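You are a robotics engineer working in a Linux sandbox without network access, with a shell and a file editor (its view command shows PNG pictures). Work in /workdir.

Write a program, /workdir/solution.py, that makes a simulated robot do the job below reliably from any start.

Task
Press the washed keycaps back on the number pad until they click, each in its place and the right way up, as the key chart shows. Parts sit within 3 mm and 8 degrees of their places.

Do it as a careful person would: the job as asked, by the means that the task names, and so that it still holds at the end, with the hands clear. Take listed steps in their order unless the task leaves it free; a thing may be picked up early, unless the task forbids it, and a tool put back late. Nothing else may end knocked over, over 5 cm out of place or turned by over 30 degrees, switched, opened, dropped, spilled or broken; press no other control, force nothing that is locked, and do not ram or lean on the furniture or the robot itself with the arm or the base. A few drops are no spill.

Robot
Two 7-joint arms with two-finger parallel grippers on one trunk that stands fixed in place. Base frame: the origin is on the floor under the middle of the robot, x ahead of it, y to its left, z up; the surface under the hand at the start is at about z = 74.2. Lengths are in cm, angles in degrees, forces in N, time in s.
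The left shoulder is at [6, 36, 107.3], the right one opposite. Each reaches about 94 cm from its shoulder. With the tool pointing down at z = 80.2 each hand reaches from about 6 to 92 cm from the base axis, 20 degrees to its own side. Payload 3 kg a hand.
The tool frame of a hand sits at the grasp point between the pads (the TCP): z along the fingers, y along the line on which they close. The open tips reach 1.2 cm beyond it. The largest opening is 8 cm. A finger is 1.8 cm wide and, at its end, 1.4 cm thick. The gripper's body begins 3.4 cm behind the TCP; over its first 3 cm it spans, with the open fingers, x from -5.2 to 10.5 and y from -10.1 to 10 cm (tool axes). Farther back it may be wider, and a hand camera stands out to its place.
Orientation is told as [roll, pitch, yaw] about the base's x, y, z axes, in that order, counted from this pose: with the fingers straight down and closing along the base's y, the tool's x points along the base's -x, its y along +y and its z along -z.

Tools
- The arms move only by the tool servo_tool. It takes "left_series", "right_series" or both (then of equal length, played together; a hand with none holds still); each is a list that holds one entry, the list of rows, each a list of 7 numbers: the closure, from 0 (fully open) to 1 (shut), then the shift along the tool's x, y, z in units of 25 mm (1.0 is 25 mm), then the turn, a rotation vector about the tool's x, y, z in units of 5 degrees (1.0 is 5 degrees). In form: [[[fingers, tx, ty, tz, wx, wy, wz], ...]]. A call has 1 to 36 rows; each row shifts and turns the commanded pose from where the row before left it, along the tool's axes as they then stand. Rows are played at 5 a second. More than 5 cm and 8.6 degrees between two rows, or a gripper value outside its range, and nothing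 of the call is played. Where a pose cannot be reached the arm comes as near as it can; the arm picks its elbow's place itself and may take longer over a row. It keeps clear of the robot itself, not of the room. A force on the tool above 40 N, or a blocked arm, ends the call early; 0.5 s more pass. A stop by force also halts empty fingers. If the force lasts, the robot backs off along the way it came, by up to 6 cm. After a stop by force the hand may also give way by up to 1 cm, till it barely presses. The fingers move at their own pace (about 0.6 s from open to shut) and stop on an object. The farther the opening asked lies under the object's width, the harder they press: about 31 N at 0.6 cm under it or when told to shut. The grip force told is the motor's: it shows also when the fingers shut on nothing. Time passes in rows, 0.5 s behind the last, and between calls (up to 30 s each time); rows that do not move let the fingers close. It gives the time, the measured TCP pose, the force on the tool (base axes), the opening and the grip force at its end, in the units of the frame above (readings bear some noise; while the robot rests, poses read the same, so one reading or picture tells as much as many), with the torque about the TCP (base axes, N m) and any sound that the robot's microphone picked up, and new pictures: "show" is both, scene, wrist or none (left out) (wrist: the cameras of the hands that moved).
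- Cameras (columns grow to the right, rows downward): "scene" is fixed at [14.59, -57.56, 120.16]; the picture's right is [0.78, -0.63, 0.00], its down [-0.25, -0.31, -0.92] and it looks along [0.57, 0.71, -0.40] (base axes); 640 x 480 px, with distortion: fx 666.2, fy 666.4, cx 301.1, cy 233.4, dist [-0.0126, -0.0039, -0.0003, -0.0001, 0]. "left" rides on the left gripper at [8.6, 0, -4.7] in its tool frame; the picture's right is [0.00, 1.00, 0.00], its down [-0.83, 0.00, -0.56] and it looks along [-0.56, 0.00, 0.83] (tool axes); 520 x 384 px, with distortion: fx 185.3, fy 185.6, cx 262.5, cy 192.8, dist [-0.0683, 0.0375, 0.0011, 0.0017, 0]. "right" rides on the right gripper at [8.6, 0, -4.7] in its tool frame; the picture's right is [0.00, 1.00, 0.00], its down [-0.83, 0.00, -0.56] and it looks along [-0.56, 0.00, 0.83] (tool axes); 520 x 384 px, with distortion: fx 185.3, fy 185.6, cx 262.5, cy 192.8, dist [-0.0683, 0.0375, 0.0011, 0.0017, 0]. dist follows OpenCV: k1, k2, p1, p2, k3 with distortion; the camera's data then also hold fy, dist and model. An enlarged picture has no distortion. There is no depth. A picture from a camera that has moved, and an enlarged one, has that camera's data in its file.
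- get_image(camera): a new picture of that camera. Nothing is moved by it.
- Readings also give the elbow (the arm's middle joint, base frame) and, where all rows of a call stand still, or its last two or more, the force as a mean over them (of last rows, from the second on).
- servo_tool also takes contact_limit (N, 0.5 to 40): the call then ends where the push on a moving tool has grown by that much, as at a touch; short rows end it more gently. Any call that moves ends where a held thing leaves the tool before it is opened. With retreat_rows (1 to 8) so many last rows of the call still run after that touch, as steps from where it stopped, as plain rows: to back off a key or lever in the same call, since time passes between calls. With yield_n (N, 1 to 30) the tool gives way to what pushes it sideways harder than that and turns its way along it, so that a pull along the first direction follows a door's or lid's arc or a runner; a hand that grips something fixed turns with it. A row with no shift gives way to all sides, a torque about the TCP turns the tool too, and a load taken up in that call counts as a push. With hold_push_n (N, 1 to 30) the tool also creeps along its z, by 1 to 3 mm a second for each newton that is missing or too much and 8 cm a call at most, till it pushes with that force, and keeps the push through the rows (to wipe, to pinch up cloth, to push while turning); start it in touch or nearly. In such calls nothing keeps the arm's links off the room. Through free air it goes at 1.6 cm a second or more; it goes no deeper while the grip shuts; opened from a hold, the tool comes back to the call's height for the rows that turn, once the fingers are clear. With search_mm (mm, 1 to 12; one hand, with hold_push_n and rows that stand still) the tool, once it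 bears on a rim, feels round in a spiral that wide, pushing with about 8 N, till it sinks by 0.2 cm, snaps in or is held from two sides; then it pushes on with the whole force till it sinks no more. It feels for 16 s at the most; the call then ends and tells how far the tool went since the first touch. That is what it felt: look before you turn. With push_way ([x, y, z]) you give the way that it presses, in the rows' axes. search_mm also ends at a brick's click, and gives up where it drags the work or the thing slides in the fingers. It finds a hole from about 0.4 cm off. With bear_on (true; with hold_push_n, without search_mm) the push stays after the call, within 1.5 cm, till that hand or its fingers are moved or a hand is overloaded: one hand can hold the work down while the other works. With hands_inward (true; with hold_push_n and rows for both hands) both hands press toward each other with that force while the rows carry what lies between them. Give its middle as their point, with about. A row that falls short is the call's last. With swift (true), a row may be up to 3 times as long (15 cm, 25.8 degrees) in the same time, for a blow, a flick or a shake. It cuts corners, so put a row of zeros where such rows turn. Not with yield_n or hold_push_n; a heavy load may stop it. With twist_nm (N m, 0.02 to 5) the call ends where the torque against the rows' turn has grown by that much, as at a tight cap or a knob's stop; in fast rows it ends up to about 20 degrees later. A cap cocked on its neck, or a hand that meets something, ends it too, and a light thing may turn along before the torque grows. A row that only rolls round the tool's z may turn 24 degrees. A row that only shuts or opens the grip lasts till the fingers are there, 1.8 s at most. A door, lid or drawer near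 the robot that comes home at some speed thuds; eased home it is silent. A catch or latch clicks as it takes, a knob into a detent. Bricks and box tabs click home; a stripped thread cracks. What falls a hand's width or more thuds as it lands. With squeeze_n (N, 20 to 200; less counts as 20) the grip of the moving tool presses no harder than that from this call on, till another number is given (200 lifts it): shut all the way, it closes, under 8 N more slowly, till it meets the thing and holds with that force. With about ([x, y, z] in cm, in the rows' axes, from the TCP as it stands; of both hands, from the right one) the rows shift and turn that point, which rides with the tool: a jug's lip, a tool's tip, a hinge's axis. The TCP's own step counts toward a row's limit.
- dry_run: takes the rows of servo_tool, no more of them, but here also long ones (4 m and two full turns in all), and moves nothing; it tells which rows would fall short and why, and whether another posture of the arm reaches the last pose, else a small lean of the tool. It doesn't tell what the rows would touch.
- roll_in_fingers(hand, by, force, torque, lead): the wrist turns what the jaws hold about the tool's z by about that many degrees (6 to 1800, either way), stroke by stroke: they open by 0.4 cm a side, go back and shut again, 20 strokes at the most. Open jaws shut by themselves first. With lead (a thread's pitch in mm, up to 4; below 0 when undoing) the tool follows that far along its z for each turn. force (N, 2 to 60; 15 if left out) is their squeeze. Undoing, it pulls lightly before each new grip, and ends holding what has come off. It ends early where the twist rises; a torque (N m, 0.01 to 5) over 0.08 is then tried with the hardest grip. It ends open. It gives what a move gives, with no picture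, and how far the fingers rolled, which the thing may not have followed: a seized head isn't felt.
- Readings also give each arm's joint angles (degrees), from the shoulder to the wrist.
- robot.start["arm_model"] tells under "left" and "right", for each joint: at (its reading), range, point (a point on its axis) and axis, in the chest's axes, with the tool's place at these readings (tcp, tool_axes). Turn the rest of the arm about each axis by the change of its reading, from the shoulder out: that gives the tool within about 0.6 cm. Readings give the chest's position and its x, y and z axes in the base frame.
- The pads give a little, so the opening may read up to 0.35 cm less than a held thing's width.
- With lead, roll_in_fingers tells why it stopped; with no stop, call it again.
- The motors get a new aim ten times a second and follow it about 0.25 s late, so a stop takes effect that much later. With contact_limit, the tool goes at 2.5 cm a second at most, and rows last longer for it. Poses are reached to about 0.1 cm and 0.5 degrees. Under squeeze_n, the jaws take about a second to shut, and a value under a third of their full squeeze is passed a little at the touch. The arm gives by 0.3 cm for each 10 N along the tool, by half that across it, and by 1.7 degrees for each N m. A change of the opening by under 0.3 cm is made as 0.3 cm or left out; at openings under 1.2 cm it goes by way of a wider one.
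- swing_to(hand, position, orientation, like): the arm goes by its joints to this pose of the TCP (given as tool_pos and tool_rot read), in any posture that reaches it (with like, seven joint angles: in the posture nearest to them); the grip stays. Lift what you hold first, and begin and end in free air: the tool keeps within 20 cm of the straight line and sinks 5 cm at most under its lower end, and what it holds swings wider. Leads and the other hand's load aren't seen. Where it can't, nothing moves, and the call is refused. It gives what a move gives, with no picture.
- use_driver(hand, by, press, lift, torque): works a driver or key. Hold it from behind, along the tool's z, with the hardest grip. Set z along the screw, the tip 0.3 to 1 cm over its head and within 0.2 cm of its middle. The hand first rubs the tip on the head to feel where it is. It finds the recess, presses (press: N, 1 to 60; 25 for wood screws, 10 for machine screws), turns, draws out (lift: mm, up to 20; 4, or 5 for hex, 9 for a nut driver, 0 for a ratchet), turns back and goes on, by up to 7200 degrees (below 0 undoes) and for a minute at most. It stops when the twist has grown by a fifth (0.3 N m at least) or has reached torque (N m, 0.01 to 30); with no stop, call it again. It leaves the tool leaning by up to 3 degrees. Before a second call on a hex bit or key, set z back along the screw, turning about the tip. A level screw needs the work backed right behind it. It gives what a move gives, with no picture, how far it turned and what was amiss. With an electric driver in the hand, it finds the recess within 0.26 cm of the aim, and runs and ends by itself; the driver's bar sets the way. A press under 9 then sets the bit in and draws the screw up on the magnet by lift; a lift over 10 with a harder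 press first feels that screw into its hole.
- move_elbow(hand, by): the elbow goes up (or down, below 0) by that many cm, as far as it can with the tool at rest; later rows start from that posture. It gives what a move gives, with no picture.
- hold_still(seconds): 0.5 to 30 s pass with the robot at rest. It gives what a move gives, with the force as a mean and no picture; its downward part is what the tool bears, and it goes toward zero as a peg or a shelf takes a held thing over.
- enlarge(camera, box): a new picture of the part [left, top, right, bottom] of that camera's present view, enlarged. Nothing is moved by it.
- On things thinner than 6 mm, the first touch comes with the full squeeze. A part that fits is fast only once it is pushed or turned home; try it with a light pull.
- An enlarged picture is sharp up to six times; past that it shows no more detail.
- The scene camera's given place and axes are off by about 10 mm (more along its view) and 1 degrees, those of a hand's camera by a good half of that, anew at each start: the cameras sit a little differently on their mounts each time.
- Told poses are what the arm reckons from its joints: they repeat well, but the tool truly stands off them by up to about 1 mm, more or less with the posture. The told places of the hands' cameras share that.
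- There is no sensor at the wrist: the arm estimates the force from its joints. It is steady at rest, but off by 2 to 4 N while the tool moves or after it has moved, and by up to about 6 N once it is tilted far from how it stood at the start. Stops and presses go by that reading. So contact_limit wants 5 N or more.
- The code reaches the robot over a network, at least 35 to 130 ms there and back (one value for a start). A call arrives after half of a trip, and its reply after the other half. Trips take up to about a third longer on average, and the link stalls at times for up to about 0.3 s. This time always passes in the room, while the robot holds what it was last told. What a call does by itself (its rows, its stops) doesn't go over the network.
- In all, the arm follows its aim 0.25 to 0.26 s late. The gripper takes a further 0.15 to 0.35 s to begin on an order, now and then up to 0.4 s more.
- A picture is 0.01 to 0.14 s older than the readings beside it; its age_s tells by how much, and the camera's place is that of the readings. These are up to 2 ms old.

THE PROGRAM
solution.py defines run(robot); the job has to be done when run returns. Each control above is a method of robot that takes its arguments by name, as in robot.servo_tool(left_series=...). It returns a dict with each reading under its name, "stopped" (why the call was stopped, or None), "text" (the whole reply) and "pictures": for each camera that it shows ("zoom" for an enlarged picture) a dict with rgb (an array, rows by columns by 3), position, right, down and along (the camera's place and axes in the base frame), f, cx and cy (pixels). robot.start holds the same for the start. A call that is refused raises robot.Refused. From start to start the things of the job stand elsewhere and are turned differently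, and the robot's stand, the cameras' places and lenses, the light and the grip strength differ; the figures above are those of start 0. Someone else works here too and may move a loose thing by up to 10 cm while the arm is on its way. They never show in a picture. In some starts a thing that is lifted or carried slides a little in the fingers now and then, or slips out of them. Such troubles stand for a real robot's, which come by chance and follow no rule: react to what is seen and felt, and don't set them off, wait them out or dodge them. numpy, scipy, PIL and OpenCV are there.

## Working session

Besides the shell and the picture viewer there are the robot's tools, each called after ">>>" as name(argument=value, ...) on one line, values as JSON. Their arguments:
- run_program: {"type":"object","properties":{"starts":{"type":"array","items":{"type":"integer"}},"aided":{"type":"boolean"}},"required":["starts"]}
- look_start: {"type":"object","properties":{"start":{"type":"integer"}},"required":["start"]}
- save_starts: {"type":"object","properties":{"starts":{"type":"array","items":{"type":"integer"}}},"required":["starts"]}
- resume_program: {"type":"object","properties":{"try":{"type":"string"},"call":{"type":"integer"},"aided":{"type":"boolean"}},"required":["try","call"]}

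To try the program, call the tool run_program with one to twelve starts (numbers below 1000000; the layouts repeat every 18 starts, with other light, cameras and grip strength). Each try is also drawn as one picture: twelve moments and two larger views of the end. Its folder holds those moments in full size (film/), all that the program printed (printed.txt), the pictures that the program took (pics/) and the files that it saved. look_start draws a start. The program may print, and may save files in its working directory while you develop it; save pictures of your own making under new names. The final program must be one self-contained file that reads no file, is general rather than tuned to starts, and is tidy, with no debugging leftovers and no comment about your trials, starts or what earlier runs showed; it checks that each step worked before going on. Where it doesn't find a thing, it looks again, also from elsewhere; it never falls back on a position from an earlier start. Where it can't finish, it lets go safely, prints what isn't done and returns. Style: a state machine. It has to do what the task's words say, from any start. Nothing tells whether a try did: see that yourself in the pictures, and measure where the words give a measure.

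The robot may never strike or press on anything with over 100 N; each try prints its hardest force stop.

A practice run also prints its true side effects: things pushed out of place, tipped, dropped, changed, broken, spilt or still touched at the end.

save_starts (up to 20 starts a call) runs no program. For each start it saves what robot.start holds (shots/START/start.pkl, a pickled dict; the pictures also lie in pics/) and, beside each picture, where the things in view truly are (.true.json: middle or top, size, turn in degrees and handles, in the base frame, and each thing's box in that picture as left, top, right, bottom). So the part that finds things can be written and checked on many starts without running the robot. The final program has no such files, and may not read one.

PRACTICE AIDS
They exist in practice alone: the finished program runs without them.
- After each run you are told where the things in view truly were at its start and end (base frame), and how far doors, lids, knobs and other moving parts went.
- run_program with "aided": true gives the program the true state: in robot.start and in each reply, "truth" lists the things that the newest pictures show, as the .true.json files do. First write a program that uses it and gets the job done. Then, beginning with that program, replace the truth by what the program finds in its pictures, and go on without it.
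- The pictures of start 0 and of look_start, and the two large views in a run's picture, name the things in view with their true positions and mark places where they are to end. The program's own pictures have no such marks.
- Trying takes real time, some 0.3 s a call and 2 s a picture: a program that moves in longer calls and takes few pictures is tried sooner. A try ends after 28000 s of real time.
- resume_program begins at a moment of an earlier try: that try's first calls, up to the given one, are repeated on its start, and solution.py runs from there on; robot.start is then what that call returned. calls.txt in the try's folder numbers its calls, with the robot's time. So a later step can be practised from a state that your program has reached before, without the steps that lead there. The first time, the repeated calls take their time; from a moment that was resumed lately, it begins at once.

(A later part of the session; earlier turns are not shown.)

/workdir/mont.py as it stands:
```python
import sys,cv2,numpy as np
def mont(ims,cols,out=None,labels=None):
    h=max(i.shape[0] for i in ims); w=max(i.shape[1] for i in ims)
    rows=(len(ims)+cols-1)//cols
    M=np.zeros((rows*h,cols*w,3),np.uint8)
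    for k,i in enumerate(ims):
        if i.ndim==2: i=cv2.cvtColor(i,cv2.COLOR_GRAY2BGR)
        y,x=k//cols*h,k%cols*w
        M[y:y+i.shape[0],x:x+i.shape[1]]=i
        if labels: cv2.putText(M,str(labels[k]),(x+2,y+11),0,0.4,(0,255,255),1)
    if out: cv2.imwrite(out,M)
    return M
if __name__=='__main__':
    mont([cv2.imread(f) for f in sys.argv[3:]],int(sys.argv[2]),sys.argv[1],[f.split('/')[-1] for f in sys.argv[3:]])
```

```bash
cd /workdir && cat src/f_arm.py src/g_plan.py
```

```text
# ---------------------------------------------------------------- the arms

def shell(box, spacing):
    """Points on the faces of a box."""
    axes = [np.linspace(low, high, int(np.ceil((high - low) / spacing)) + 1) for low, high in box]
    points = np.array(list(itertools.product(*axes)))
    return points[np.isclose(points[..., None], np.array(box)).any(axis=(1, 2))]


HAND_BODY = np.vstack([shell(box, 1.4) for box in HAND_BOXES])
FINGER_END = shell(((-FINGER_HALF, FINGER_HALF), (0, FINGER_THICK), (-1.0, TIP)), 0.35)


def finger_ends(opening):
    """Points on the ends of both fingers, in the tool's axes."""
    return np.vstack([(FINGER_END + [0, opening / 2, 0]) * [1, side, 1] for side in (-1, 1)])


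def finger_shape(side, opening):
    """A whole finger's corners in the tool's axes; side is 1 or -1."""
    sections = ((TIP, FINGER_HALF, 0.0, FINGER_THICK), (-1.0, 1.0, 0.0, 1.6), (-3.4, 1.2, 1.0, 3.2))
    return np.array([[edge * half, side * (opening / 2 + y), z]
                     for z, half, inner, outer in sections for edge in (-1, 1) for y in (inner, outer)])


class Arm:
    """One arm with its hand and camera."""

    def __init__(self, robot, side):
        self.robot, self.side = robot, side
        self.outward = 1 if side == "left" else -1
        self.readings = robot.start
        model = robot.start["arm_model"][side]
        self.shoulder = np.add(robot.start["chest position"], model["point"][0])
        self.wrist_range = np.sort(np.multiply(model["range"][6], self.outward))
        self.lens = robot.start["pictures"][side]
        self.camera = inverse(self.tool) @ camera_frame(self.lens)
        self.mount = np.eye(4)
        self.pad = None  # the pad as this arm has it
        self.closure = 0.0
        self.aim = tool_pose(self.tool, 0.0)  # the commanded pose, which the rows continue
        self.doubt = 1.0  # the variance of that, over the variance of a pose at rest

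    @property
    def tool(self):
        return tool_frame(np.r_[self.readings[self.side + "_tool_pos"], self.readings[self.side + "_tool_rot"]])

    @property
    def pose(self):
        return tool_pose(self.tool, self.aim[5])

    @property
    def eye(self):
        return (self.tool @ self.camera @ self.mount)[:3, 3]

    @property
    def opening(self):
        return self.readings[self.side + "_opening"]

    @property
    def force(self):
        return np.array(self.readings[self.side + "_ft_force"])

    @property
    def twisted(self):
        """Whether the upper arm has rolled so far that the shoulder may run out of range."""
        return abs(self.readings[self.side + "_joint angles"][2]) > 60

    def untwist(self):
        """Take up the plain posture, elbow up, for the present pose."""
        bearing = heading(self.aim[:3] - self.shoulder)
        like = [-self.outward * bearing, 20, 0, 110, 0, 55, self.outward * (self.aim[5] - bearing)]
        try:
            self.readings = self.robot.swing_to(hand=self.side, position=self.aim[:3].tolist(),
                                                orientation=self.aim[3:].tolist(), like=like)
        except self.robot.Refused as refusal:
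            print(f"The {self.side} arm keeps its posture: {refusal}")
        self.aim, self.doubt = self.pose, 100.0
        note('  untwist', self.side, self.readings[self.side + "_joint angles"])  #DBG

    def spare_reach(self, pose):
        """The cm left before the arm is stretched; below zero also where the wrist can't turn so far."""
        tool = tool_frame(pose)
        axis = tool[:3, 2]
        inward = self.shoulder - (tool[:3, 3] - WRIST_TO_TCP * axis)
        across = inward - (inward @ axis) * axis
        stretch = np.hypot(np.linalg.norm(across) - WRIST_OFFSET, inward @ axis)
        nominal = pose[5] - heading(pose[:3] - self.shoulder)
        turn = nominal + wrap(np.degrees(np.arctan2(across @ tool[:3, 1], across @ tool[:3, 0])) - nominal)
        low, high = self.wrist_range
        return min(ARM_LENGTH - stretch, (turn - low - 4) / 3, (high - 4 - turn) / 3)

    def pose_for(self, tool):
        """The pose of a tool frame, with the yaw inside the wrist's range if it can be."""
        return tool_pose(tool, self.wrist_range.mean() + heading(tool[:3, 3] - self.shoulder))

    def move(self, *poses, opening=None, step=4.0, rest=0, loaded=False, **options):
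        """Go through these poses, then stand for some rows; returns why it stopped, or None."""
        if opening is not None:
            self.closure = float(np.clip(1 - opening / FULL_OPENING, 0, 1))
        track = [self.aim]
        for pose in poses:
            track += steps_between(track[-1], pose, step, min(8.0, 4.0 * step))
        track += track[-1:] * rest
        frames = [tool_frame(pose) for pose in track]
        rows = [[self.closure, *(difference(*pair) / ROW_UNITS).tolist()] for pair in zip(frames, frames[1:])]
        self.doubt += (apart(track[0], track[-1]) / 20) ** 2
        for first in range(0, len(rows), MOST_ROWS):
            self.readings = self.robot.servo_tool(**{self.side + "_series": [rows[first:first + MOST_ROWS]]},
                                                  **options)
            self.aim = track[min(first + MOST_ROWS, len(rows))]
            if self.readings["stopped"]:
                self.aim, self.doubt = self.pose, 100.0
                return self.readings["stopped"]
        lag = self.pose - self.aim
        if rest >= 2 and not loaded:
            if np.abs(lag[:3]).max() > 0.2 or np.abs(lag[3:]).max() > 1:
                self.doubt = 100.0
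            gain = self.doubt / (self.doubt + 1)
            self.aim, self.doubt = self.aim + gain * lag, gain + 0.1
        return None

    def ease_down(self, pose, **options):
        """Come down onto a pose ever more slowly, which is how the motors meet it most closely."""
        return self.move(*(raised(pose, by) for by in (1.2, 0.85, 0.55, 0.3, 0.12, 0)), step=1.2, rest=4, **options)

    def press(self, pose):
        """From just above, push down past a pose step by step until something snaps; tells whether it did.

        The arm gives sideways under the load; each step makes up for that, so that the push is straight.
        """
        self.move(raised(pose, 0.3), step=0.5, rest=3)
        at_rest, aside, snapped = self.force, np.zeros(6), False
        for depth in np.arange(0.7, 3.1, 0.35):
            stopped = self.move(raised(pose, -depth) + aside, step=0.4, rest=2, loaded=True)
            force = self.force - at_rest
            snapped = "snap" in self.readings["text"]
            note('    push', round(depth, 2), force, aside[:2], self.pose - pose, heard(self.readings), stopped)  #DBG
            if snapped or stopped or force[2] > MOST_PRESS:
                break
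            aside[:2] += SIDE_GIVE * force[:2]
        self.move(raised(pose, 0.3), raised(pose, 2), step=1, rest=2)
        return snapped

    def look(self, points=None):
        """An enlarged picture of these points (of all in view, if none), with the fingers ruled out."""
        size = np.array(self.lens["rgb"].shape[1::-1])
        low, high = np.zeros(2), size - 1
        if points is not None:
            pixels = View(self.lens, self.tool @ self.camera, self.mount).project(points)
            middle = (pixels.min(axis=0) + pixels.max(axis=0)) / 2
            half = (size - 1) / 2 * np.clip((np.ptp(pixels, axis=0) / size).max(), 1 / MOST_ZOOM, 1)
            middle = np.clip(middle, half, size - 1 - half)
            low, high = middle - half, middle + half
        box = [int(round(edge)) for edge in (*low, *high)]
        picture = self.robot.enlarge(camera=self.side, box=box)["pictures"]["zoom"]
        keep(self, picture)  #DBG
        view = View(picture, self.tool @ self.camera, self.mount)
        for side in (-1, 1):
            view.hide(apply(self.tool, finger_shape(side, self.opening)))
        return view


def steps_between(first, second, step, turn):
    change = np.asarray(second, float) - first
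    count = int(np.ceil(max(np.linalg.norm(change[:3]) / step, np.abs(change[3:]).sum() / turn, 1)))
    return [first + change * (k + 1) / count for k in range(count)]


def raised(pose, by):
    return pose + np.array([0, 0, by, 0, 0, 0])


# ---------------------------------------------------------------- the room

def box_gaps(points, place, box):
    box = np.array(box)
    return (np.abs(apply(inverse(place), points) - box.mean(axis=1)) - np.ptp(box, axis=1) / 2).max(axis=1)


def cap_box(key):
    return *np.outer(CAP_HALF[key], [-1, 1]), (0, CAP_HEIGHT)


def box_around(point, half):
    return point + corners([(-half, half), (-half, half), (0, CAP_HEIGHT)])


class Room:
    """What is known to stand on the table, and the ways between it."""

    def __init__(self):
        self.table = TABLE
        self.pad = None
        self.stand = None
        self.seated = {FITTED}
        self.loose = {}  # the frame of each loose cap that has been read
        self.spots = []  # the places of things that haven't

    def pad_parts(self):
        """The boxes that make up the pad, in its axes: (frame, box)."""
        parts = [(np.eye(4), (*PAD_BOX[:2], (PAD_BOX[2][0], 0)))]
        for key in CHART:
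            parts.append((frame(SLOT[key] + [0, 0, SEAT]), cap_box(key)) if key in self.seated
                         else (frame(SLOT[key]), STEM_BOX))
        return parts

    def gap(self, points, but=None):
        """The least gap between these points and the stand, the pad and the loose things but one."""
        if self.stand is None:
            return np.inf
        gaps = [self.off_stand(points).min()]
        points = points[points[:, 2] < self.table + 5]
        if len(points):
            things = [(self.pad @ place, box) for place, box in self.pad_parts()]
            things += [(place, cap_box(key)) for key, place in self.loose.items() if key != but]
            things += [(frame(spot), SPOT_BOX) for spot in self.spots]
            middle = points.mean(axis=0)
            span = np.linalg.norm(points - middle, axis=1).max()
            gaps += [box_gaps(points, place, box).min() for place, box in things
                     if apart(place[:, 3], middle) < span + np.ptp(box) + 3]
        return min(gaps)

    def clearance(self, pose):
        """The least gap between the hand's body and the things around."""
        points = apply(tool_frame(pose), HAND_BODY)
        return min(points[:, 2].min() - self.table, self.gap(np.vstack([points, pose[:3] + [0, 0, 4]])))

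    def off_stand(self, points):
        ahead, left, up = apply(inverse(self.stand), points).T
        lean = np.radians(BOARD_LEAN)
        depth, half, height = np.max(STAND, axis=0)
        return np.max([up * np.sin(lean) - ahead * np.cos(lean), np.abs(left) - half,
                       ahead - depth, up - height], axis=0)

    def allows(self, arm, *poses, leeway=0.0):
        return (all(arm.spare_reach(pose) > SPARE_REACH - leeway for pose in poses)
                and all(self.clearance(pose) > SPARE_GAP - leeway for pose in poses))

    def viewpoint(self, arm, target, distance, angle, pitch=0, yaw=0):
        """A pose with the target this far from the camera and this many degrees off the tool's z, or None.

        The hand leans toward its shoulder and keeps farther off where it must.
        """
        for lean, farther in ((0, 0), (15, 0), (30, 3), (45, 8)):
            sight = (distance + farther) * np.array([-np.sin(np.radians(angle)), 0, np.cos(np.radians(angle))])
            axes = euler(0, -lean, heading(target - arm.shoulder)) @ euler(0, pitch, yaw) @ FINGERS_DOWN
            pose = arm.pose_for(frame(target - axes @ (arm.camera[:3, 3] + sight), axes))
            if self.allows(arm, pose) and pose[2] > self.table + CRUISE_HEIGHT - 0.5 and pitch - lean > -60:
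                return pose
        return None

    def route(self, arm, start, goal):
        """Waypoints that pass over the caps and the pad and keep off the stand, or None."""
        cruise = self.table + CRUISE_HEIGHT
        ends = [raised(pose, max(cruise - pose[2], 0)) for pose in (start, goal)]
        for pull, lift in ((0, 0), (5, 1), (10, 3), (16, 3), (24, 6)):
            inner = [raised(pose, lift) - np.r_[pull * direction(heading(pose[:3] - arm.shoulder)), 0, 0, 0]
                     for pose in ends]
            way = [ends[0], *(inner if pull else []), ends[1]]
            track = [pose for pair in zip(way, way[1:]) for pose in steps_between(*pair, 2.0, 8.0)]
            reach = min(SPARE_REACH, arm.spare_reach(ends[0])) - 0.3
            gap = min(SPARE_GAP, self.clearance(ends[0])) - 0.1
            if all(arm.spare_reach(pose) > reach and self.clearance(pose) > gap for pose in track):
                way = [start, *way, goal]
                return [pose for before, pose in zip(way, way[1:]) if not np.allclose(before, pose)] or [goal]
        return None


# ---------------------------------------------------------------- choosing grips

# grip: the tool in the cap's axes; rest: the cap's frame at a stop on the table, None if it goes to the pad.
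Plan = namedtuple("Plan", "key arm grip rest")


def grip_frame(turn, pitch, short=0.0):
    """The tool in a cap's axes, the fingers' lowest corner just over the rim and so far short of the middle."""
    lean = np.radians(pitch)
    position = np.sign(pitch) * short * direction(turn)
    position[2] = GRIP_HEIGHT + TIP * np.cos(lean) + FINGER_HALF * abs(np.sin(lean))
    return tool_frame([*position, 0, pitch, turn])


# Grips that will do for bringing a cap nearer, the plainest first; askew, the fingers turn the cap as they shut.
FETCH_GRIPS = [grip_frame(turn + skew, pitch, short) for short, skew, pitch, turn in sorted(
    itertools.product((0, 0.6), (0, 10, -10, 20, -20, 30, -30), range(-25, 51, 5), (0, 90, 270, 180)),
    key=lambda grip: 50 * grip[0] + 1.5 * abs(grip[1]) + abs(grip[2]))]


def grip_width(key, grip):
    return 2 * CAP_HALF[key] @ np.abs(grip[:2, 1])


def upright(cap):
    return level(cap[:3, 3], heading(cap[:, 0]))


def release_height(room, key, grip):
    """How low a cap can be held over its slot with the fingers clear of the pad, also as they open."""
    width = grip_width(key, grip)
    points = SLOT[key] + apply(grip, np.vstack([finger_ends(width), finger_ends(width + SLACK)]))
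    height = LOW_RELEASE
    for place, box in room.pad_parts():
        over = box_gaps(points * [1, 1, 0], frame(place[:3, 3] * [1, 1, 0]), (*box[:2], (-9, 9))) < 0.05
        if over.any():
            height = max(height, place[2, 3] + box[2][1] + 0.1 - points[over, 2].min())
    return height


def can_take(room, arm, key, cap, grip, leeway=0.0):
    pose = arm.pose_for(cap @ grip)
    return (room.allows(arm, pose, raised(pose, LOOK_LIFT), leeway=leeway)
            and room.gap(apply(cap @ grip, finger_ends(grip_width(key, grip) + SLACK)), but=key) > 0.3 - leeway / 2)


def grips_for_slot(room, arms, key):
    """The (arm, grip) pairs that put a cap on its stem, with the least lean and from lowest down."""
    for pitch in (0, 8, 16, -8, 24):
        options = []
        for turn, arm in itertools.product((0, 90, 270, 180), arms):
            grip = grip_frame(turn, pitch)
            height = release_height(room, key, grip)
            pose = arm.pose_for(room.pad @ frame(SLOT[key] + [0, 0, height]) @ grip)
            if room.allows(arm, pose, raised(pose, LOOK_LIFT)):
                options.append((height, arm, grip))
        if options:
            lowest = min(height for height, _, _ in options)
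            return [(arm, grip) for height, arm, grip in options if height < lowest + 0.2]
    return []


def free_places(room, key):
    """Frames for a cap on the table beside the pad, well clear of everything."""
    for ahead, left in sorted(itertools.product(range(-16, 5, 2), range(-22, 23, 2)), key=lambda at: np.hypot(*at)):
        place = apply(room.pad, [ahead, left, -SLIDER_HEIGHT])
        if room.gap(box_around(place, 1.5), but=key) > 2.6:
            yield from (level(place, heading(room.pad[:, 0]) + turn) for turn in (0, 90, -90, 180))


def make_plan(room, arms, key):
    """How to bring a loose cap to its slot, or to a place from which that can be done; None if neither."""
    cap = upright(room.loose[key])
    arms = sorted(arms, key=lambda arm: max(apart(arm.shoulder, cap[:, 3]), apart(arm.shoulder, room.pad[:, 3])))
    final = grips_for_slot(room, arms, key)
    for arm, grip in final:
        if can_take(room, arm, key, cap, grip):
            return Plan(key, arm, grip, None)
    for grip, arm in itertools.product(FETCH_GRIPS if final else [], arms):
        if can_take(room, arm, key, cap, grip):
            for rest in free_places(room, key):
                if can_take(room, arm, key, rest, grip) and any(
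                        can_take(room, other, key, rest, other_grip) for other, other_grip in final):
                    return Plan(key, arm, grip, rest)
    return None


def press_poses(room, arms, key):
    """Each (arm, pose) that has the end of one open finger on a seated cap, and the other beside the keys."""
    for arm, turn, side in itertools.product(arms, (0, 180, 90, 270), (1, -1)):
        top = arm.pad @ level(SLOT[key] + [0, 0, SEAT + CAP_HEIGHT], turn)
        pose = arm.pose_for(top @ tool_frame([0, side * (FULL_OPENING + FINGER_THICK) / 2, TIP, 0, 0, 0]))
        if room.allows(arm, raised(pose, -1), raised(pose, 3)):
            yield arm, pose
```

```bash
cd /workdir && cat src/h_job.py; cat dbg.py; cat res.py; cat lk.py; cat sm.sh lg.sh
```

```text
# ---------------------------------------------------------------- the job

# Distance, angle off the tool's z, pitch and yaw.
CALIBRATION_VIEWS = ((16, 34, 0, 0), (14, 5, 0, 0), (15, 25, 0, 75), (13, 45, 0, 75), (14, 20, 20, 0),
                     (15, 25, 0, -75), (13, 45, 0, -75), (14, 30, -20, 0), (22, 40, -25, 0))
SWEEP = ((58, 22), (82, 24), (82, -22), (58, -20), (58, 0), (84, 0), (76, 44), (76, -42), (44, 30), (44, -30))
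MOST_TRIES = 8


class Job:
    """The state machine: each state is a method that returns the next one, or None at the end."""

    def __init__(self, robot):
        self.arms = [Arm(robot, side) for side in ("left", "right")]
        self.arm = self.arms[0]  # the one at work; the other is parked
        self.room = Room()
        self.plan = None
        self.held = None  # the cap's frame in the tool's axes
        self.tries = Counter()

    def run(self):
        state = self.find_pad
        state = getattr(self, DBG.get('first', 'find_pad'))  #DBG
        while state is not None:
            snapshot(self, state)  #DBG
            state = state()

    # ---- moving and looking

    def park(self, arm):
        pose = np.array([60, 50 * arm.outward, 93, 0, 0, 0], float)
        arm.move(*self.room.route(arm, arm.aim, pose) or [raised(arm.aim, 10), pose], opening=FULL_OPENING, rest=1)
        if arm.twisted:
            arm.untwist()

    def go(self, arm, pose, opening=None):
        """Bring a hand to a pose by a free way; tells whether it is there."""
        way = None if pose is None else self.room.route(arm, arm.aim, pose)
        if way is None:
            note('  no way', arm.side, arm.aim, pose) if pose is not None else 0  #DBG
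            return False
        if arm is not self.arm:
            self.park(self.arm)
            self.arm = arm
        stopped = arm.move(*way, opening=opening, rest=4)
        if arm.twisted and self.held is None and not stopped:
            self.park(arm)
            stopped = arm.move(*self.room.route(arm, arm.aim, pose) or [], opening=opening, rest=4)
        if stopped or np.abs(arm.pose - pose).max() > 1: note('  go', arm.side, pose, arm.pose - pose, stopped)  #DBG
        return not stopped and np.linalg.norm(arm.pose[:3] - pose[:3]) < 1

    def lift(self, by, **options):
        return self.arm.move(raised(self.arm.aim, by), step=1.2, rest=2, **options)

    def visit(self, target, *sight):
        """Bring a camera to look at a place; tells whether one could."""
        arms = sorted(self.arms, key=lambda arm: apart(arm.shoulder, target) - 4 * (arm is self.arm))
        return any(self.go(arm, self.room.viewpoint(arm, target, *sight), FULL_OPENING) for arm in arms)

    def missing(self):
        return [key for key in ORDER if key not in self.room.seated and key not in self.room.loose]

    def read_at(self, place, likely=None):
        """Read the cap at a place on the table and note where it lies; returns its key or None."""
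        room = self.room
        view = self.arm.look(box_around(place, 2.6))
        around, spread = level(place, 0), [0.3, 0.3, 0.3, 3, 3, 5]
        key = None
        if likely is not None:
            key, cap = read_cap(view, [likely], upright(room.loose[likely]), 1.0, spread, range(-16, 17, 8))
        if key is None:
            key, cap = read_cap(view, set(KEYS) - room.seated, around, 1.5, spread)
        note('  read', key, place, truth_error(key, cap))  #DBG
        room.loose = {other: at for other, at in room.loose.items() if apart(at[:, 3], place) > 1.2}
        if key is not None:
            room.loose[key] = cap
            room.spots = [spot for spot in room.spots if apart(spot, cap[:, 3]) > 2]
        return key

    def scan(self, target):
        """Look over the table around a place and read the caps that are new there."""
        if not self.visit(np.r_[target[:2], self.room.table], 27, 20):
            return
        room, view = self.room, self.arm.look()
        view.hide(apply(room.pad, corners(PAD_BOX)), 1)
        view.hide(apply(room.stand, STAND))
        eye = view.pose[:3, 3]
        for spot in loose_spots(view, room.table):
            slant = apart(spot, eye) / (eye[2] - room.table)
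            if slant > 1.6 or any(apart(spot, cap[:, 3]) < 1.2 for cap in room.loose.values()):
                continue
            if slant > 1.1 or self.read_at(spot) is None:
                room.spots = [spot] + [other for other in room.spots if apart(spot, other) > 2]

    def examine(self, place):
        """Read the cap at a place from close by, and from another side if need be."""
        for yaw in (0, 70, -70):
            if self.visit(place, 14, 20, 0, yaw) and (key := self.read_at(place)) is not None:
                return key
        return None

    def look_at_slot(self, key):
        """A picture of the keys around a slot."""
        box = np.clip(SLOT[key] + corners([(-4, 4), (-4, 4), (0, 1.2)]), [-4.7, -3.8, 0], [4.7, 3.8, 2])
        return self.arm.look(apply(self.arm.pad, np.vstack([box, box_around(SLOT[key] + [0, 0, 3], 1.2)])
                                   if self.held is not None and self.held_height() > 2 else box))

    def held_height(self):
        return (inverse(self.arm.pad) @ self.arm.tool @ self.held)[2, 3]

    def follow_pad(self, view, spread, reaches, without=None):
        """Put right the working arm's idea of the pad from a picture; tells whether it showed enough."""
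        empty = [key for key in KEYS if key not in self.room.seated and key != without]
        pad, met = fit_pad(view, self.arm.pad, spread, self.room.seated, empty, reaches)
        note('  pad', met, difference(self.arm.pad, pad))  #DBG
        if met >= 40:
            self.arm.pad = pad
        return met >= 40

    def measure_hold(self, view):
        """Find how the cap sits in the fingers and rule it out of the picture; tells whether it was made out.

        The camera can't tell a shift toward it from one upward. The fingers let the cap ride up or slide
        down, so its place and its lean along their width are kept as they were on the table.
        """
        key, expected = self.plan.key, self.arm.tool @ self.held
        spread = [0, 0.1, 0.2, 3, 0, 2] if abs(self.held[1, 1]) > 0.7 else [0.1, 0, 0.2, 0, 3, 2]
        fits = [fit_legend(view, key, expected @ frame([0, 0, rise]), spread) for rise in (-0.15, 0, 0.15)]
        cap, match = fit_legend(view, key, max(fits, key=lambda fit: fit[1])[0], spread)
        note('  hold', round(match, 2), difference(expected, cap), tool_pose(inverse(cap) @ self.arm.tool, 90))  #DBG
        if match > FAIR_MATCH:
            self.held = inverse(self.arm.tool) @ cap
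            view.hide(apply(cap, CAP_SHAPE[key]))
        return match > FAIR_MATCH

    # ---- states: getting to know the table

    def find_pad(self):
        for arm in self.arms:
            self.park(arm)
        for arm, y in zip(self.arms[::-1] * 2, (-5, 5, -28, 28)):
            if not self.go(arm, np.array([50, y, 97, 0, -25, 0])):
                continue
            wide = arm.look()
            place = spot_pad(wide)[1]
            met, pad = match_grid(arm.look(box_around(place - [0, 0, 0.6], 7)), place[2], np.arange(-60, 61, 3))
            if met >= 10:
                pad = level(pad[:3, 3], heading(pad[:, 0]))
                stand, match = find_chart([wide], pad)
                note('  pad', met, pad[:3, 3], heading(pad[:, 0]), 'chart', stand[:3, 3], heading(stand[:, 0]), match)  #DBG
                if match > 0.5:
                    self.room.pad, self.room.stand = pad, stand
                    return self.calibrate
        print("The pad and its chart weren't found.")
        return self.finish

    def calibrate(self):
        """Find how each camera sits on its hand, from pictures of the pad."""
        room, wide = self.room, []
        for arm in sorted(self.arms, key=lambda arm: -apart(arm.shoulder, room.pad[:, 3])):
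            views, sights = [], []
            for sight in CALIBRATION_VIEWS:
                if self.go(arm, room.viewpoint(arm, room.pad[:3, 3], *sight)):
                    view = arm.look(apply(room.pad, corners([(-5.5, 5.5), (-4.5, 4.5), (0, 0)])))
                    met, pad = match_grid(view, room.pad[2, 3], heading(room.pad[:, 0]) + np.arange(-6, 7, 3))
                    if met >= 8:
                        views.append(view)
                        sights.append(pad)
            mount, pad, share = fit_mount(views, sights) if len(views) >= 3 else (None, None, 0)
            note('  mount', arm.side, len(views), round(share, 2), mount is not None and (difference(np.eye(4), mount), pad[:3, 3], heading(pad[:, 0])))  #DBG
            if share < 0.5:
                self.tries["calibrate"] += 1
                print(f"The {arm.side} camera didn't get a good enough look at the pad.")
                return self.find_pad if self.tries["calibrate"] < 3 else self.finish
            arm.mount, arm.pad, room.pad, room.table = mount, pad, pad, pad[2, 3] - SLIDER_HEIGHT
            if self.go(arm, np.array([52, pad[1, 3] + 6 * arm.outward, 97, 0, -25, 0])):
                wide.append(arm.look())
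        stand, match = find_chart(wide, room.pad)
        note('  chart', stand[:3, 3], heading(stand[:, 0]), match)  #DBG
        if match > 0.5:
            room.stand = stand
        return self.survey

    def survey(self):
        """Look the table over until all caps are known."""
        for target in SWEEP[:4]:
            if self.missing():
                self.scan(np.array(target))
        for target in SWEEP[4:]:
            for spot in list(self.room.spots):
                if self.missing() and self.tries[tuple(np.round(spot[:2] / 2))] < 1:
                    self.tries[tuple(np.round(spot[:2] / 2))] += 1
                    self.examine(spot)
            if self.missing():
                self.scan(np.array(target))
        note('  missing', self.missing(), 'spots', self.room.spots)  #DBG
        return self.choose

    # ---- states: one cap

    def choose(self):
        self.held = None
        for key in ORDER:
            if key in self.room.loose and self.tries[key] < MOST_TRIES:
                self.plan = make_plan(self.room, self.arms, key)
                if self.plan is not None:
                    note('==', key, self.plan.arm.side, tool_pose(self.plan.grip, 90), self.plan.rest is not None and self.plan.rest[:2, 3])  #DBG
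                    self.tries[key] += 1
                    return self.approach
        if self.missing() and self.tries["survey"] < 2:
            self.tries["survey"] += 1
            return self.survey
        return self.finish

    def approach(self):
        """See that the cap still lies there, from right above it and from over the grip."""
        key, arm, grip, _ = self.plan
        room, eyes, tops = self.room, [], []
        for back, lift in ((7, 6), (0, LOOK_LIFT)):
            cap = upright(room.loose[key])
            pose = raised(arm.pose_for(cap @ grip), lift)
            pose[:3] += back * direction(pose[5])
            if back and not (room.allows(arm, pose) and room.route(arm, arm.aim, pose)):
                continue
            if not self.go(arm, pose, grip_width(key, grip) + SLACK):
                return self.choose
            if self.read_at(cap[:3, 3], key) != key:
                return self.seek
            eyes.append(arm.eye)
            tops.append(apply(room.loose[key], [0, 0, CAP_HEIGHT]))
        if apart(tops[0], tops[-1]) > 0.3:
            return self.choose
        cap = room.loose[key] = upright(room.loose[key]) if tilt_of(room.loose[key]) < 2.5 else room.loose[key]
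        cap[:3, 3] = triangulate(eyes, tops) - CAP_HEIGHT * cap[:3, 2]
        note('  both', len(tops), tops[0] - tops[-1], cap[:3, 3], round(tilt_of(cap), 1))  #DBG
        return self.grasp if can_take(room, arm, key, upright(cap), grip, 0.3) else self.choose

    def seek(self):
        key = self.plan.key
        place = self.room.loose.pop(key, None)
        if place is not None and self.examine(place[:3, 3]) != key:
            self.scan(place[:3, 3])
        return self.choose if key in self.room.loose else self.survey

    def grasp(self):
        key, arm, grip, rest = self.plan
        cap = self.room.loose[key]
        pose = arm.pose_for(upright(cap) @ grip)
        stopped = arm.move(raised(pose, LOOK_LIFT), raised(pose, 1.8), step=1.5) or arm.ease_down(pose, contact_limit=8)
        note('  down', stopped, arm.pose - pose)  #DBG
        if arm.pose[2] > pose[2] + 0.15:
            self.lift(LOOK_LIFT)
            self.scan(cap[:3, 3])
            return self.choose
        arm.move(opening=0, rest=4)
        self.held = inverse(arm.tool) @ cap
        self.held[1, 3] = 0
        closed = arm.opening  #DBG
        stopped = self.lift(3)
        note('  grip', closed, arm.opening, stopped)  #DBG
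        if stopped or arm.opening < 1.3:
            return self.dropped
        del self.room.loose[key]
        view = arm.look(apply(arm.tool @ self.held, CAP_SHAPE[key] * 1.6))
        return self.carry if self.measure_hold(view) and rest is None else self.set_down

    def set_down(self):
        """Put the cap on a free place of the table."""
        key, arm, _, rest = self.plan
        room, grip = self.room, inverse(self.held)
        for place in itertools.chain([] if rest is None else [rest], free_places(room, key)):
            pose = arm.pose_for(place @ grip)
            lowest = apply(tool_frame(pose), finger_ends(arm.opening + SLACK))[:, 2].min()
            pose = raised(pose, max(0.08, room.table + 0.1 - lowest))
            if can_take(room, arm, key, place, grip, 0.3) and room.route(arm, arm.aim, raised(pose, 1.8)):
                if not self.go(arm, raised(pose, 1.8)):
                    return self.dropped
                arm.ease_down(pose, contact_limit=8)
                arm.move(opening=arm.opening + SLACK, rest=4)
                room.loose[key] = place
                self.lift(LOOK_LIFT)
                self.read_at(place[:3, 3], key)
                return self.choose
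        return self.finish

    def slot_pose(self, height):
        return self.arm.pose_for(self.arm.pad @ frame(SLOT[self.plan.key] + [0, 0, height]) @ inverse(self.held))

    def carry(self):
        """Bring the cap over its slot and look at both."""
        key, arm = self.plan[:2]
        if not self.room.allows(arm, self.slot_pose(3.2), leeway=0.3):
            return self.set_down
        if not self.go(arm, self.slot_pose(3.2)):
            return self.dropped if arm.opening < 1.3 else self.set_down
        view = self.look_at_slot(key)
        if not self.measure_hold(view) or not self.follow_pad(view, [0.1, 0.1, 0.1, 0.1, 0.1, 0.2], (0.15, 0.1, 0.06, 0.04, 0.03)):
            return self.set_down
        return self.align

    def align(self):
        """Lower the cap until it is right over its stem."""
        key, arm = self.plan[:2]
        for attempt in range(8):
            height = release_height(self.room, key, inverse(self.held))
            pose = self.slot_pose(height)
            if height > 1.4 or not self.room.allows(arm, pose, leeway=0.3):
                break
            stopped = arm.ease_down(pose)
            if arm.opening < 1.3:
                return self.dropped
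            view = self.look_at_slot(key)
            if stopped or not self.measure_hold(view):
                break
            self.follow_pad(view, [0.03, 0.03, 0.03, 0.02, 0.02, 0.05], (0.05, 0.04, 0.03))
            miss = difference(arm.pad @ frame(SLOT[key] + [0, 0, height]), arm.tool @ self.held)
            note('  MISS', round(height, 2), miss)  #DBG
            if np.hypot(*miss[:2]) < 0.05 + 0.005 * attempt and abs(miss[2]) < 0.1 and np.abs(miss[3:]).max() < 2:
                return self.release
        self.lift(3)
        return self.set_down

    def release(self):
        self.arm.move(opening=self.arm.opening + SLACK, rest=4)
        self.held = None
        self.lift(LOOK_LIFT)
        return self.inspect

    def inspect(self):
        """See how the cap lies on its stem."""
        key, arm = self.plan[:2]
        view = self.look_at_slot(key)
        self.follow_pad(view, [0.05, 0.05, 0.05, 0.05, 0.05, 0.1], (0.06, 0.04, 0.03), without=key)
        slot = arm.pad @ frame(SLOT[key] + [0, 0, UNSNAPPED])
        guess = legend_guesses(view, [key], slot, 0.6, range(-16, 17, 8))[0][2]
        cap, match = fit_legend(view, key, guess, [0.3, 0.3, 0.05, 10, 10, 10])
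        lie = difference(slot, cap)
        note('  LIE', round(match, 2), lie)  #DBG
        if match > LEAST_MATCH and np.linalg.norm(lie[:3]) < 0.2 and np.abs(lie[3:]).max() < 7:
            return self.press
        return self.finish

    def press(self):
        """Press the cap with one finger until it snaps."""
        key, room = self.plan.key, self.room
        options = sorted(press_poses(room, self.arms, key),
                         key=lambda option: (option[0] is not self.arm, abs(option[1][5] - self.arm.aim[5]) // 45,
                                             apart(option[1], option[0].shoulder)))
        for arm, pose in options:
            if not self.go(arm, raised(pose, 1.2), FULL_OPENING):
                continue
            if arm.press(pose):
                room.seated.add(key)
                return self.choose
            break
        return self.finish

    def dropped(self):
        note('  DROPPED', self.arm.pose, self.arm.readings['stopped'])  #DBG
        key = self.plan.key
        self.room.loose.pop(key, None)
        self.held = None
        self.lift(3, opening=FULL_OPENING)
        self.scan(self.arm.pose[:3])
        return self.choose if key in self.room.loose else self.survey

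    def finish(self):
        self.lift(3)
        self.park(self.arm)
        left = [key for key in KEYS if key not in self.room.seated]
        print("Not pressed on: " + ", ".join(left) if left else "All keycaps are pressed on.")


def run(robot):
    robot = Tap(robot)  #DBG
    Job(robot).run()


import pickle, sys, re, time
np.set_printoptions(suppress=True,linewidth=200,precision=2,sign=' ')
DBG=dict(truth={},calls=0,job=None,clock=0)
class Tap:
    def __init__(s,robot): s.r=robot; s.start=robot.start; s.Refused=robot.Refused; s.upd(robot.start)
    def upd(s,r):
        for t in r.get('truth') or []: DBG['truth'][t['name'].split()[0]]=t
        DBG['clock']=r.get('clock',DBG['clock'])
    def __getattr__(s,name):
        def call(**k):
            DBG['calls']+=1; r=getattr(s.r,name)(**k); s.upd(r)
            if name!='enlarge' and (h:=heard(r)) and sys._getframe(2).f_code.co_name!='press': note('  heard',h)
            return r
        return call
def heard(r): return re.findall(r'heard[^\n]*',r['text'])
LOG=open('log.txt','w',buffering=1)
def note(*a): print(f"{DBG['calls']:3d}",*a,file=LOG)
def truth_error(key,cap):
    t=DBG['truth'].get(key)
    if t is None or cap is None: return ''
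    return 'err',apply(cap,[0,0,.6])-t['centre'],round(wrap(heading(cap[:,0])+90-t['yaw']),1),round(tilt_of(cap)),t['tilt']
def keep(arm,picture):
    f=sys._getframe(2); names=[]; job=None
    while f is not None:
        if type(f.f_locals.get('self')).__name__ in('Job','Exp'): job=f.f_locals['self']; names.append(f.f_code.co_name)
        f=f.f_back
    d={k:v for k,v in picture.items() if k!='rgb'}
    d.update(hand=arm.side,tool=arm.tool,camera=arm.camera,mount=arm.mount,opening=arm.opening,pad=arm.pad,names=names,truth=dict(DBG['truth']),
             held=job.held,key=job.plan and job.plan.key,seated=set(job.room.seated),loose=dict(job.room.loose),stand=job.room.stand,table=job.room.table)
    with open('looks.pkl','ab') as o: pickle.dump((DBG['calls'],d),o)
def snapshot(job,state):
    note('>',state.__name__,job.plan and job.plan.key,f"t={DBG['clock']:.0f}")
    arms=[{k:v for k,v in a.__dict__.items() if k not in('robot','readings','lens')} for a in job.arms]
    for a,b in zip(arms,job.arms): a['lens']={k:v for k,v in b.lens.items() if k!='rgb'}
    d={k:v for k,v in job.__dict__.items() if k not in('arms','arm','room','plan','view')}
    plan=job.plan and tuple(job.arms.index(x) if isinstance(x,Arm) else x for x in job.plan)
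    with open('states.pkl','ab') as o: pickle.dump((DBG['calls'],state.__name__,pickle.dumps((d,arms,job.arms.index(job.arm),job.room.__dict__,plan,DBG['truth']))),o)
def restore(robot,blob,calls,first,cls=None):
    d,arms,i,room,plan,truth=pickle.loads(base64.b64decode(blob)); DBG.update(truth=truth,calls=calls,first=first); robot=Tap(robot)
    A=[]
    for a in arms:
        b=Arm.__new__(Arm); b.__dict__.update(a,robot=robot,readings=robot.start); b.lens['rgb']=np.zeros((384,520,3),np.uint8); A.append(b)
    if 'left_tool_pos' not in robot.start:
        r=robot.hold_still(seconds=.5)
        for b in A: b.readings=r
    real=globals()['Arm']; globals()['Arm']=lambda r,side: A[side=='right']
    job=(cls or Job)(robot); globals()['Arm']=real
    job.__dict__.update(d); job.arm=A[i]; job.room.__dict__.update(room)
    if plan: job.plan=Plan(plan[0],A[plan[1]],*plan[2:])
    return job
# usage: res.py RUN CALL [state] [experiment.py] -> solution.py that resumes there
import sys,glob,pickle,base64,os
run=glob.glob(f'runs/{sys.argv[1]}*')[0]; call=int(sys.argv[2]); want=sys.argv[3] if len(sys.argv)>3 else '-'; S=[]
with open(run+'/states.pkl','rb') as f:
    while True:
        try: S.append(pickle.load(f))
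        except EOFError: break
S=[s for s in S if s[0]==call]; n,name,blob=next((s for s in S if s[1]==want),S[0]); name=name if want=='-' else want
extra=open(sys.argv[4]).read() if len(sys.argv)>4 else ''
open('/tmp/res_tail.py','w').write(extra+f"\ndef run(robot):\n    restore(robot,{base64.b64encode(blob)!r},{n},{name!r},globals().get('Exp')).run()\n")
os.system('sh mk.sh /tmp/res_tail.py'); print(run,n,name)
import dev,glob,sys,time; dev.load('a','b','c','d','f','g'); from dev import *
np.set_printoptions(suppress=True,linewidth=200,precision=2,sign=' ')
def looks(run):
    run=glob.glob(f'/workdir/runs/{run}*')[0]; out={}
    with open(run+'/looks.pkl','rb') as f:
        while True:
            try: n,d=pickle.load(f)
            except EOFError: break
            d['n']=n; d['run']=run; out[n]=d
    files=sorted(glob.glob(run+'/pics/*_zoom.png'),key=lambda f:int(f.split('/')[-1].split('_')[0]))
    files=files[len(files)-len(out):] if len(files)>len(out) and min(out)>10 else files
    assert abs(len(files)-len(out))<=1,(len(files),len(out))
    for d,f in zip(out.values(),files): d['file']=f
    return out
def view(d):
    p=dict(d); p['rgb']=cv2.imread(d['file'])[...,::-1]
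    v=View(p,d['tool']@d['camera'],d['mount'])
    for s in(-1,1): v.hide(apply(d['tool'],finger_shape(s,d['opening'])))
    return v
def pic(v,gain=1.3):
    im=np.clip((v.tone-40)*gain,0,255).astype(np.uint8)[...,::-1].copy()
    cv2.drawContours(im,cv2.findContours(v.hidden,cv2.RETR_LIST,cv2.CHAIN_APPROX_NONE)[0],-1,(0,255,255),1); return im
def dots(im,px,c=(0,255,0)):
    for q in px: cv2.circle(im,tuple(np.round(np.clip(q,-999,999)*8).astype(int)),7,c,-1,cv2.LINE_AA,3)
def outline(im,v,key,cap,c=(0,255,0)):
    cv2.polylines(im,[cv2.convexHull((v.project(apply(cap,CAP_SHAPE[key]))*8).astype(np.int32))],True,c,1,cv2.LINE_AA,3)
if __name__=='__main__':
    L=looks(sys.argv[1]); ims=[]; ns=[int(a) for a in sys.argv[2:]] or sorted(L)[-12:]
    for n in ns:
        d=L[n]; v=view(d); im=pic(v)
        if d['held'] is not None: outline(im,v,d['key'],d['tool']@d['held'])
        ims.append(im)
    mont(ims,3,'v/a.png',[f"{n} {L[n]['names'][-2] if len(L[n]['names'])>1 else ''} {L[n]['key']}" for n in ns])
# short summary of a run: the states and what went wrong
for d in runs/$1*; do echo "#### $d"; grep -E "LIE|heard|  go |no way|DROP|> regard|> finish|> survey|missing|mount|read None|hold .*False|!!|> (flip|turn|recover|rescue)" $d/log.txt | grep -v "push" | sed 's/array//g; s/np.float64//g; s/  */ /g' | cut -c1-150 | awk '!/LIE (0.99|1.0) \[ ?-?0.0/' ; done
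awk -v a=$2 -v b=$3 '$1>=a && $1<=b' runs/$1*/log.txt | sed 's/array//g; s/np.float64//g; s/  */ /g' | cut -c1-190
```

```bash
cd /workdir && ls runs; cat dev.py x2.py; sh lg.sh 024 160 200; python3 lk.py 019; cp v/a.png v/b.png; python3 lk.py 024
```

```text
002_start1
003_start0
004_start0
005_start0
006_start0
007_start0
008_start0
009_start0
010_start12
011_start12
012_start12
013_start12
014_start12
015_start12
016_start1
016_start2
016_start5
016_start9
017_start2
018_start9
019_start1
020_start2
021_start9
022_start5
023_start9
024_start9
import glob,pickle,os,sys
def load(*parts):
    for f in sorted(glob.glob('/workdir/src/*.py')):
        if not parts or os.path.basename(f)[0] in parts: exec(compile(open(f).read(),f,'exec'),globals())
from mont import mont
def pk(f): return pickle.load(open(f,'rb'))
# drop tests: each cap is dropped on a stem with growing offsets until it fails
class Exp(Job):
    def drop(self,key,slot,height,off,turn):
        arm=self.arm
        target=lambda: arm.pad@level(SLOT[slot]+[0,0,height]+off,0)
        hover=raised(arm.pose_for(target()@inverse(self.held)),3.2-height)
        if not self.go(arm,hover): return 'nogo'
        v=self.look_at_slot(slot)
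        if not self.measure_hold(v): return 'nohold'
        self.follow_pad(v,[0.1,0.1,0.1,0.1,0.1,0.2],(0.15,0.1,0.06,0.04,0.03),without=slot)
        for attempt in range(5):
            arm.ease_down(arm.pose_for(target()@inverse(self.held)))
            v=self.look_at_slot(slot)
            if not self.measure_hold(v): return 'nohold'
            self.follow_pad(v,[0.03,0.03,0.03,0.02,0.02,0.05],(0.05,0.04,0.03),without=slot)
            miss=difference(target(),arm.tool@self.held)
            if np.abs(miss[:2]).max()<.04: break
        arm.move(opening=arm.opening+SLACK,rest=4); self.held=None; self.lift(LOOK_LIFT)
        v=self.look_at_slot(slot); self.follow_pad(v,[0.05,0.05,0.05,0.05,0.05,0.1],(0.06,0.04,0.03),without=slot)
        s=arm.pad@frame(SLOT[slot]+[0,0,UNSNAPPED])
        cap,match=fit_legend(v,key,legend_guesses(v,[key],s,0.6,range(-16,17,8))[0][2],[0.3,0.3,0.05,10,10,10]); lie=difference(s,cap)
        ok=match>.9 and np.linalg.norm(lie[:3])<.15 and np.abs(lie[3:5]).max()<5
        note('!! DROP',key,slot,'turn',turn,'h',round(height+miss[2],2),'off',miss[:2]+off[:2],'OK' if ok else 'FAIL',round(match,2),lie)
        self.last=s@level([0,0,0],lie[5])
        return 'ok' if ok else 'fail'
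    def run(self):
        ones=[k for k in KEYS if CAP_HALF[k].max()<1]
        slots=list(TESTS)
        for key in ones:
            if not slots: break
            plan=make_plan(self.room,self.arms,key)
            if plan is None or plan.rest is not None: continue
            self.plan=plan; self.held=None
            if self.approach()!=self.grasp or self.grasp()!=self.carry: continue
            slot,height,way=slots.pop(0); arm=self.arm; turn=round(tool_pose(plan.grip,90)[5])
            d=direction(turn+way)
            for size in SIZES:
                r=self.drop(key,slot,height,size*d,turn)
                if r!='ok' or size==SIZES[-1]: break
                pose=arm.pose_for(self.last@grip_frame(turn,0))
                arm.ease_down(pose); arm.move(opening=0,rest=4); self.held=inverse(arm.tool)@self.last; self.lift(3)
                if arm.opening<1.3 or not self.measure_hold(arm.look(apply(arm.tool@self.held,CAP_SHAPE[key]*1.6))): note('!! lost'); break
            note('!! end',r); self.held=None; self.lift(2,opening=3)
SIZES=(.0,.04,.08,.11,.14,.17)
TESTS=[('point',1.15,0),('minus',1.15,180),('one',1.15,90),('eight',.5,0),('six',.5,90)]
161 untwist left [-12.0, 12.5, -2.5, 124.9, 1.0, 42.6, -15.4]
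163 read star [ 67.79 15.81 74.34] ('err', ([-0.04, -0.07, -0.03]), (-0.3), 2, 0)
165 read star [ 67.86 15.84 74.17] ('err', ([-0.03, -0.06, 0.16]), (-0.4), 0, 0)
165 both 2 [-0.01 -0.03 -0.19] [ 67.86 15.82 74.33] 0.0
167 down None [ 0.01 0.04 0.01 0. -0.2 0.19]
169 grip 1.74 1.74 None
170 hold 0.98 [-0. -0. 0.02 -2.24 -0. -0.15] [-0.04 -0.05 1.37 2.24 -0.19 -0.18]
172 hold 0.97 [-0. -0.01 -0.01 -0.24 0. -0.13] [-0.04 -0.05 1.38 2.48 -0.19 -0.05]
172 pad 573 [ 0.02 -0.01 -0.01 -0.09 0.04 0.14]
174 hold 0.0 [ 0. 0. -0.15 0. 0. 0. ] [-0.04 -0.05 1.53 2.48 -0.19 -0.05]
174 !! end nohold
178 read minus [ 58.94 15.08 74.39] ('err', ([-0.02, 0.04, 0.01]), (0.0), 0, 0)
180 read minus [ 58.99 15.14 74.21] ('err', ([-0.02, -0.02, 0.06]), (-0.1), 0, 0)
180 both 2 [ 0. 0.06 -0.06] [ 58.97 15.14 74.21] 0.0
182 down None [ 0.06 -0.08 0.02 -0.1 0. 0.18]
184 grip 1.74 1.74 None
185 hold 1.0 [-0. 0.05 0.08 1.73 0. 0.38] [-0.08 -0.01 1.33 -1.83 -0. -0.2 ]
187 hold 0.97 [ 0. -0. -0. -0.04 -0. 0.03] [-0.08 -0.01 1.33 -1.79 -0. -0.23]
187 pad 163 [ 0.04 0.01 -0. 0.03 0.1 0.05]
189 hold 0.98 [-0. 0. 0. 0.05 -0. 0.05] [-0.08 -0.01 1.33 -1.84 -0. -0.28]
189 pad 99 [ 0. -0.02 -0.01 0. 0. 0.01]
192 pad 223 [ 0.01 -0. 0. 0.01 0.04 0.02]
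192 !! DROP minus one turn 0 h 1.19 off [ 0.02 0.01] OK 1.0 [-0.01 0.01 -0.02 0.21 -0.01 0.08]
196 hold 0.99 [-0. 0.07 -0.02 0.45 0. 0.25] [ 0.02 -0.04 1.37 -0.16 0.1 -0.33]
198 hold 0.98 [-0. -0. -0. 0.16 -0. 0.03] [ 0.02 -0.04 1.37 -0.31 0.1 -0.36]
198 pad 174 [-0.02 0.03 -0.01 0.01 0.01 0.01]
200 hold 0.99 [-0. -0. 0. -0.05 -0. -0.03] [ 0.02 -0.04 1.37 -0.26 0.1 -0.33]
200 pad 96 [ 0.01 -0.01 0.01 0. 0.01 -0.02]
```

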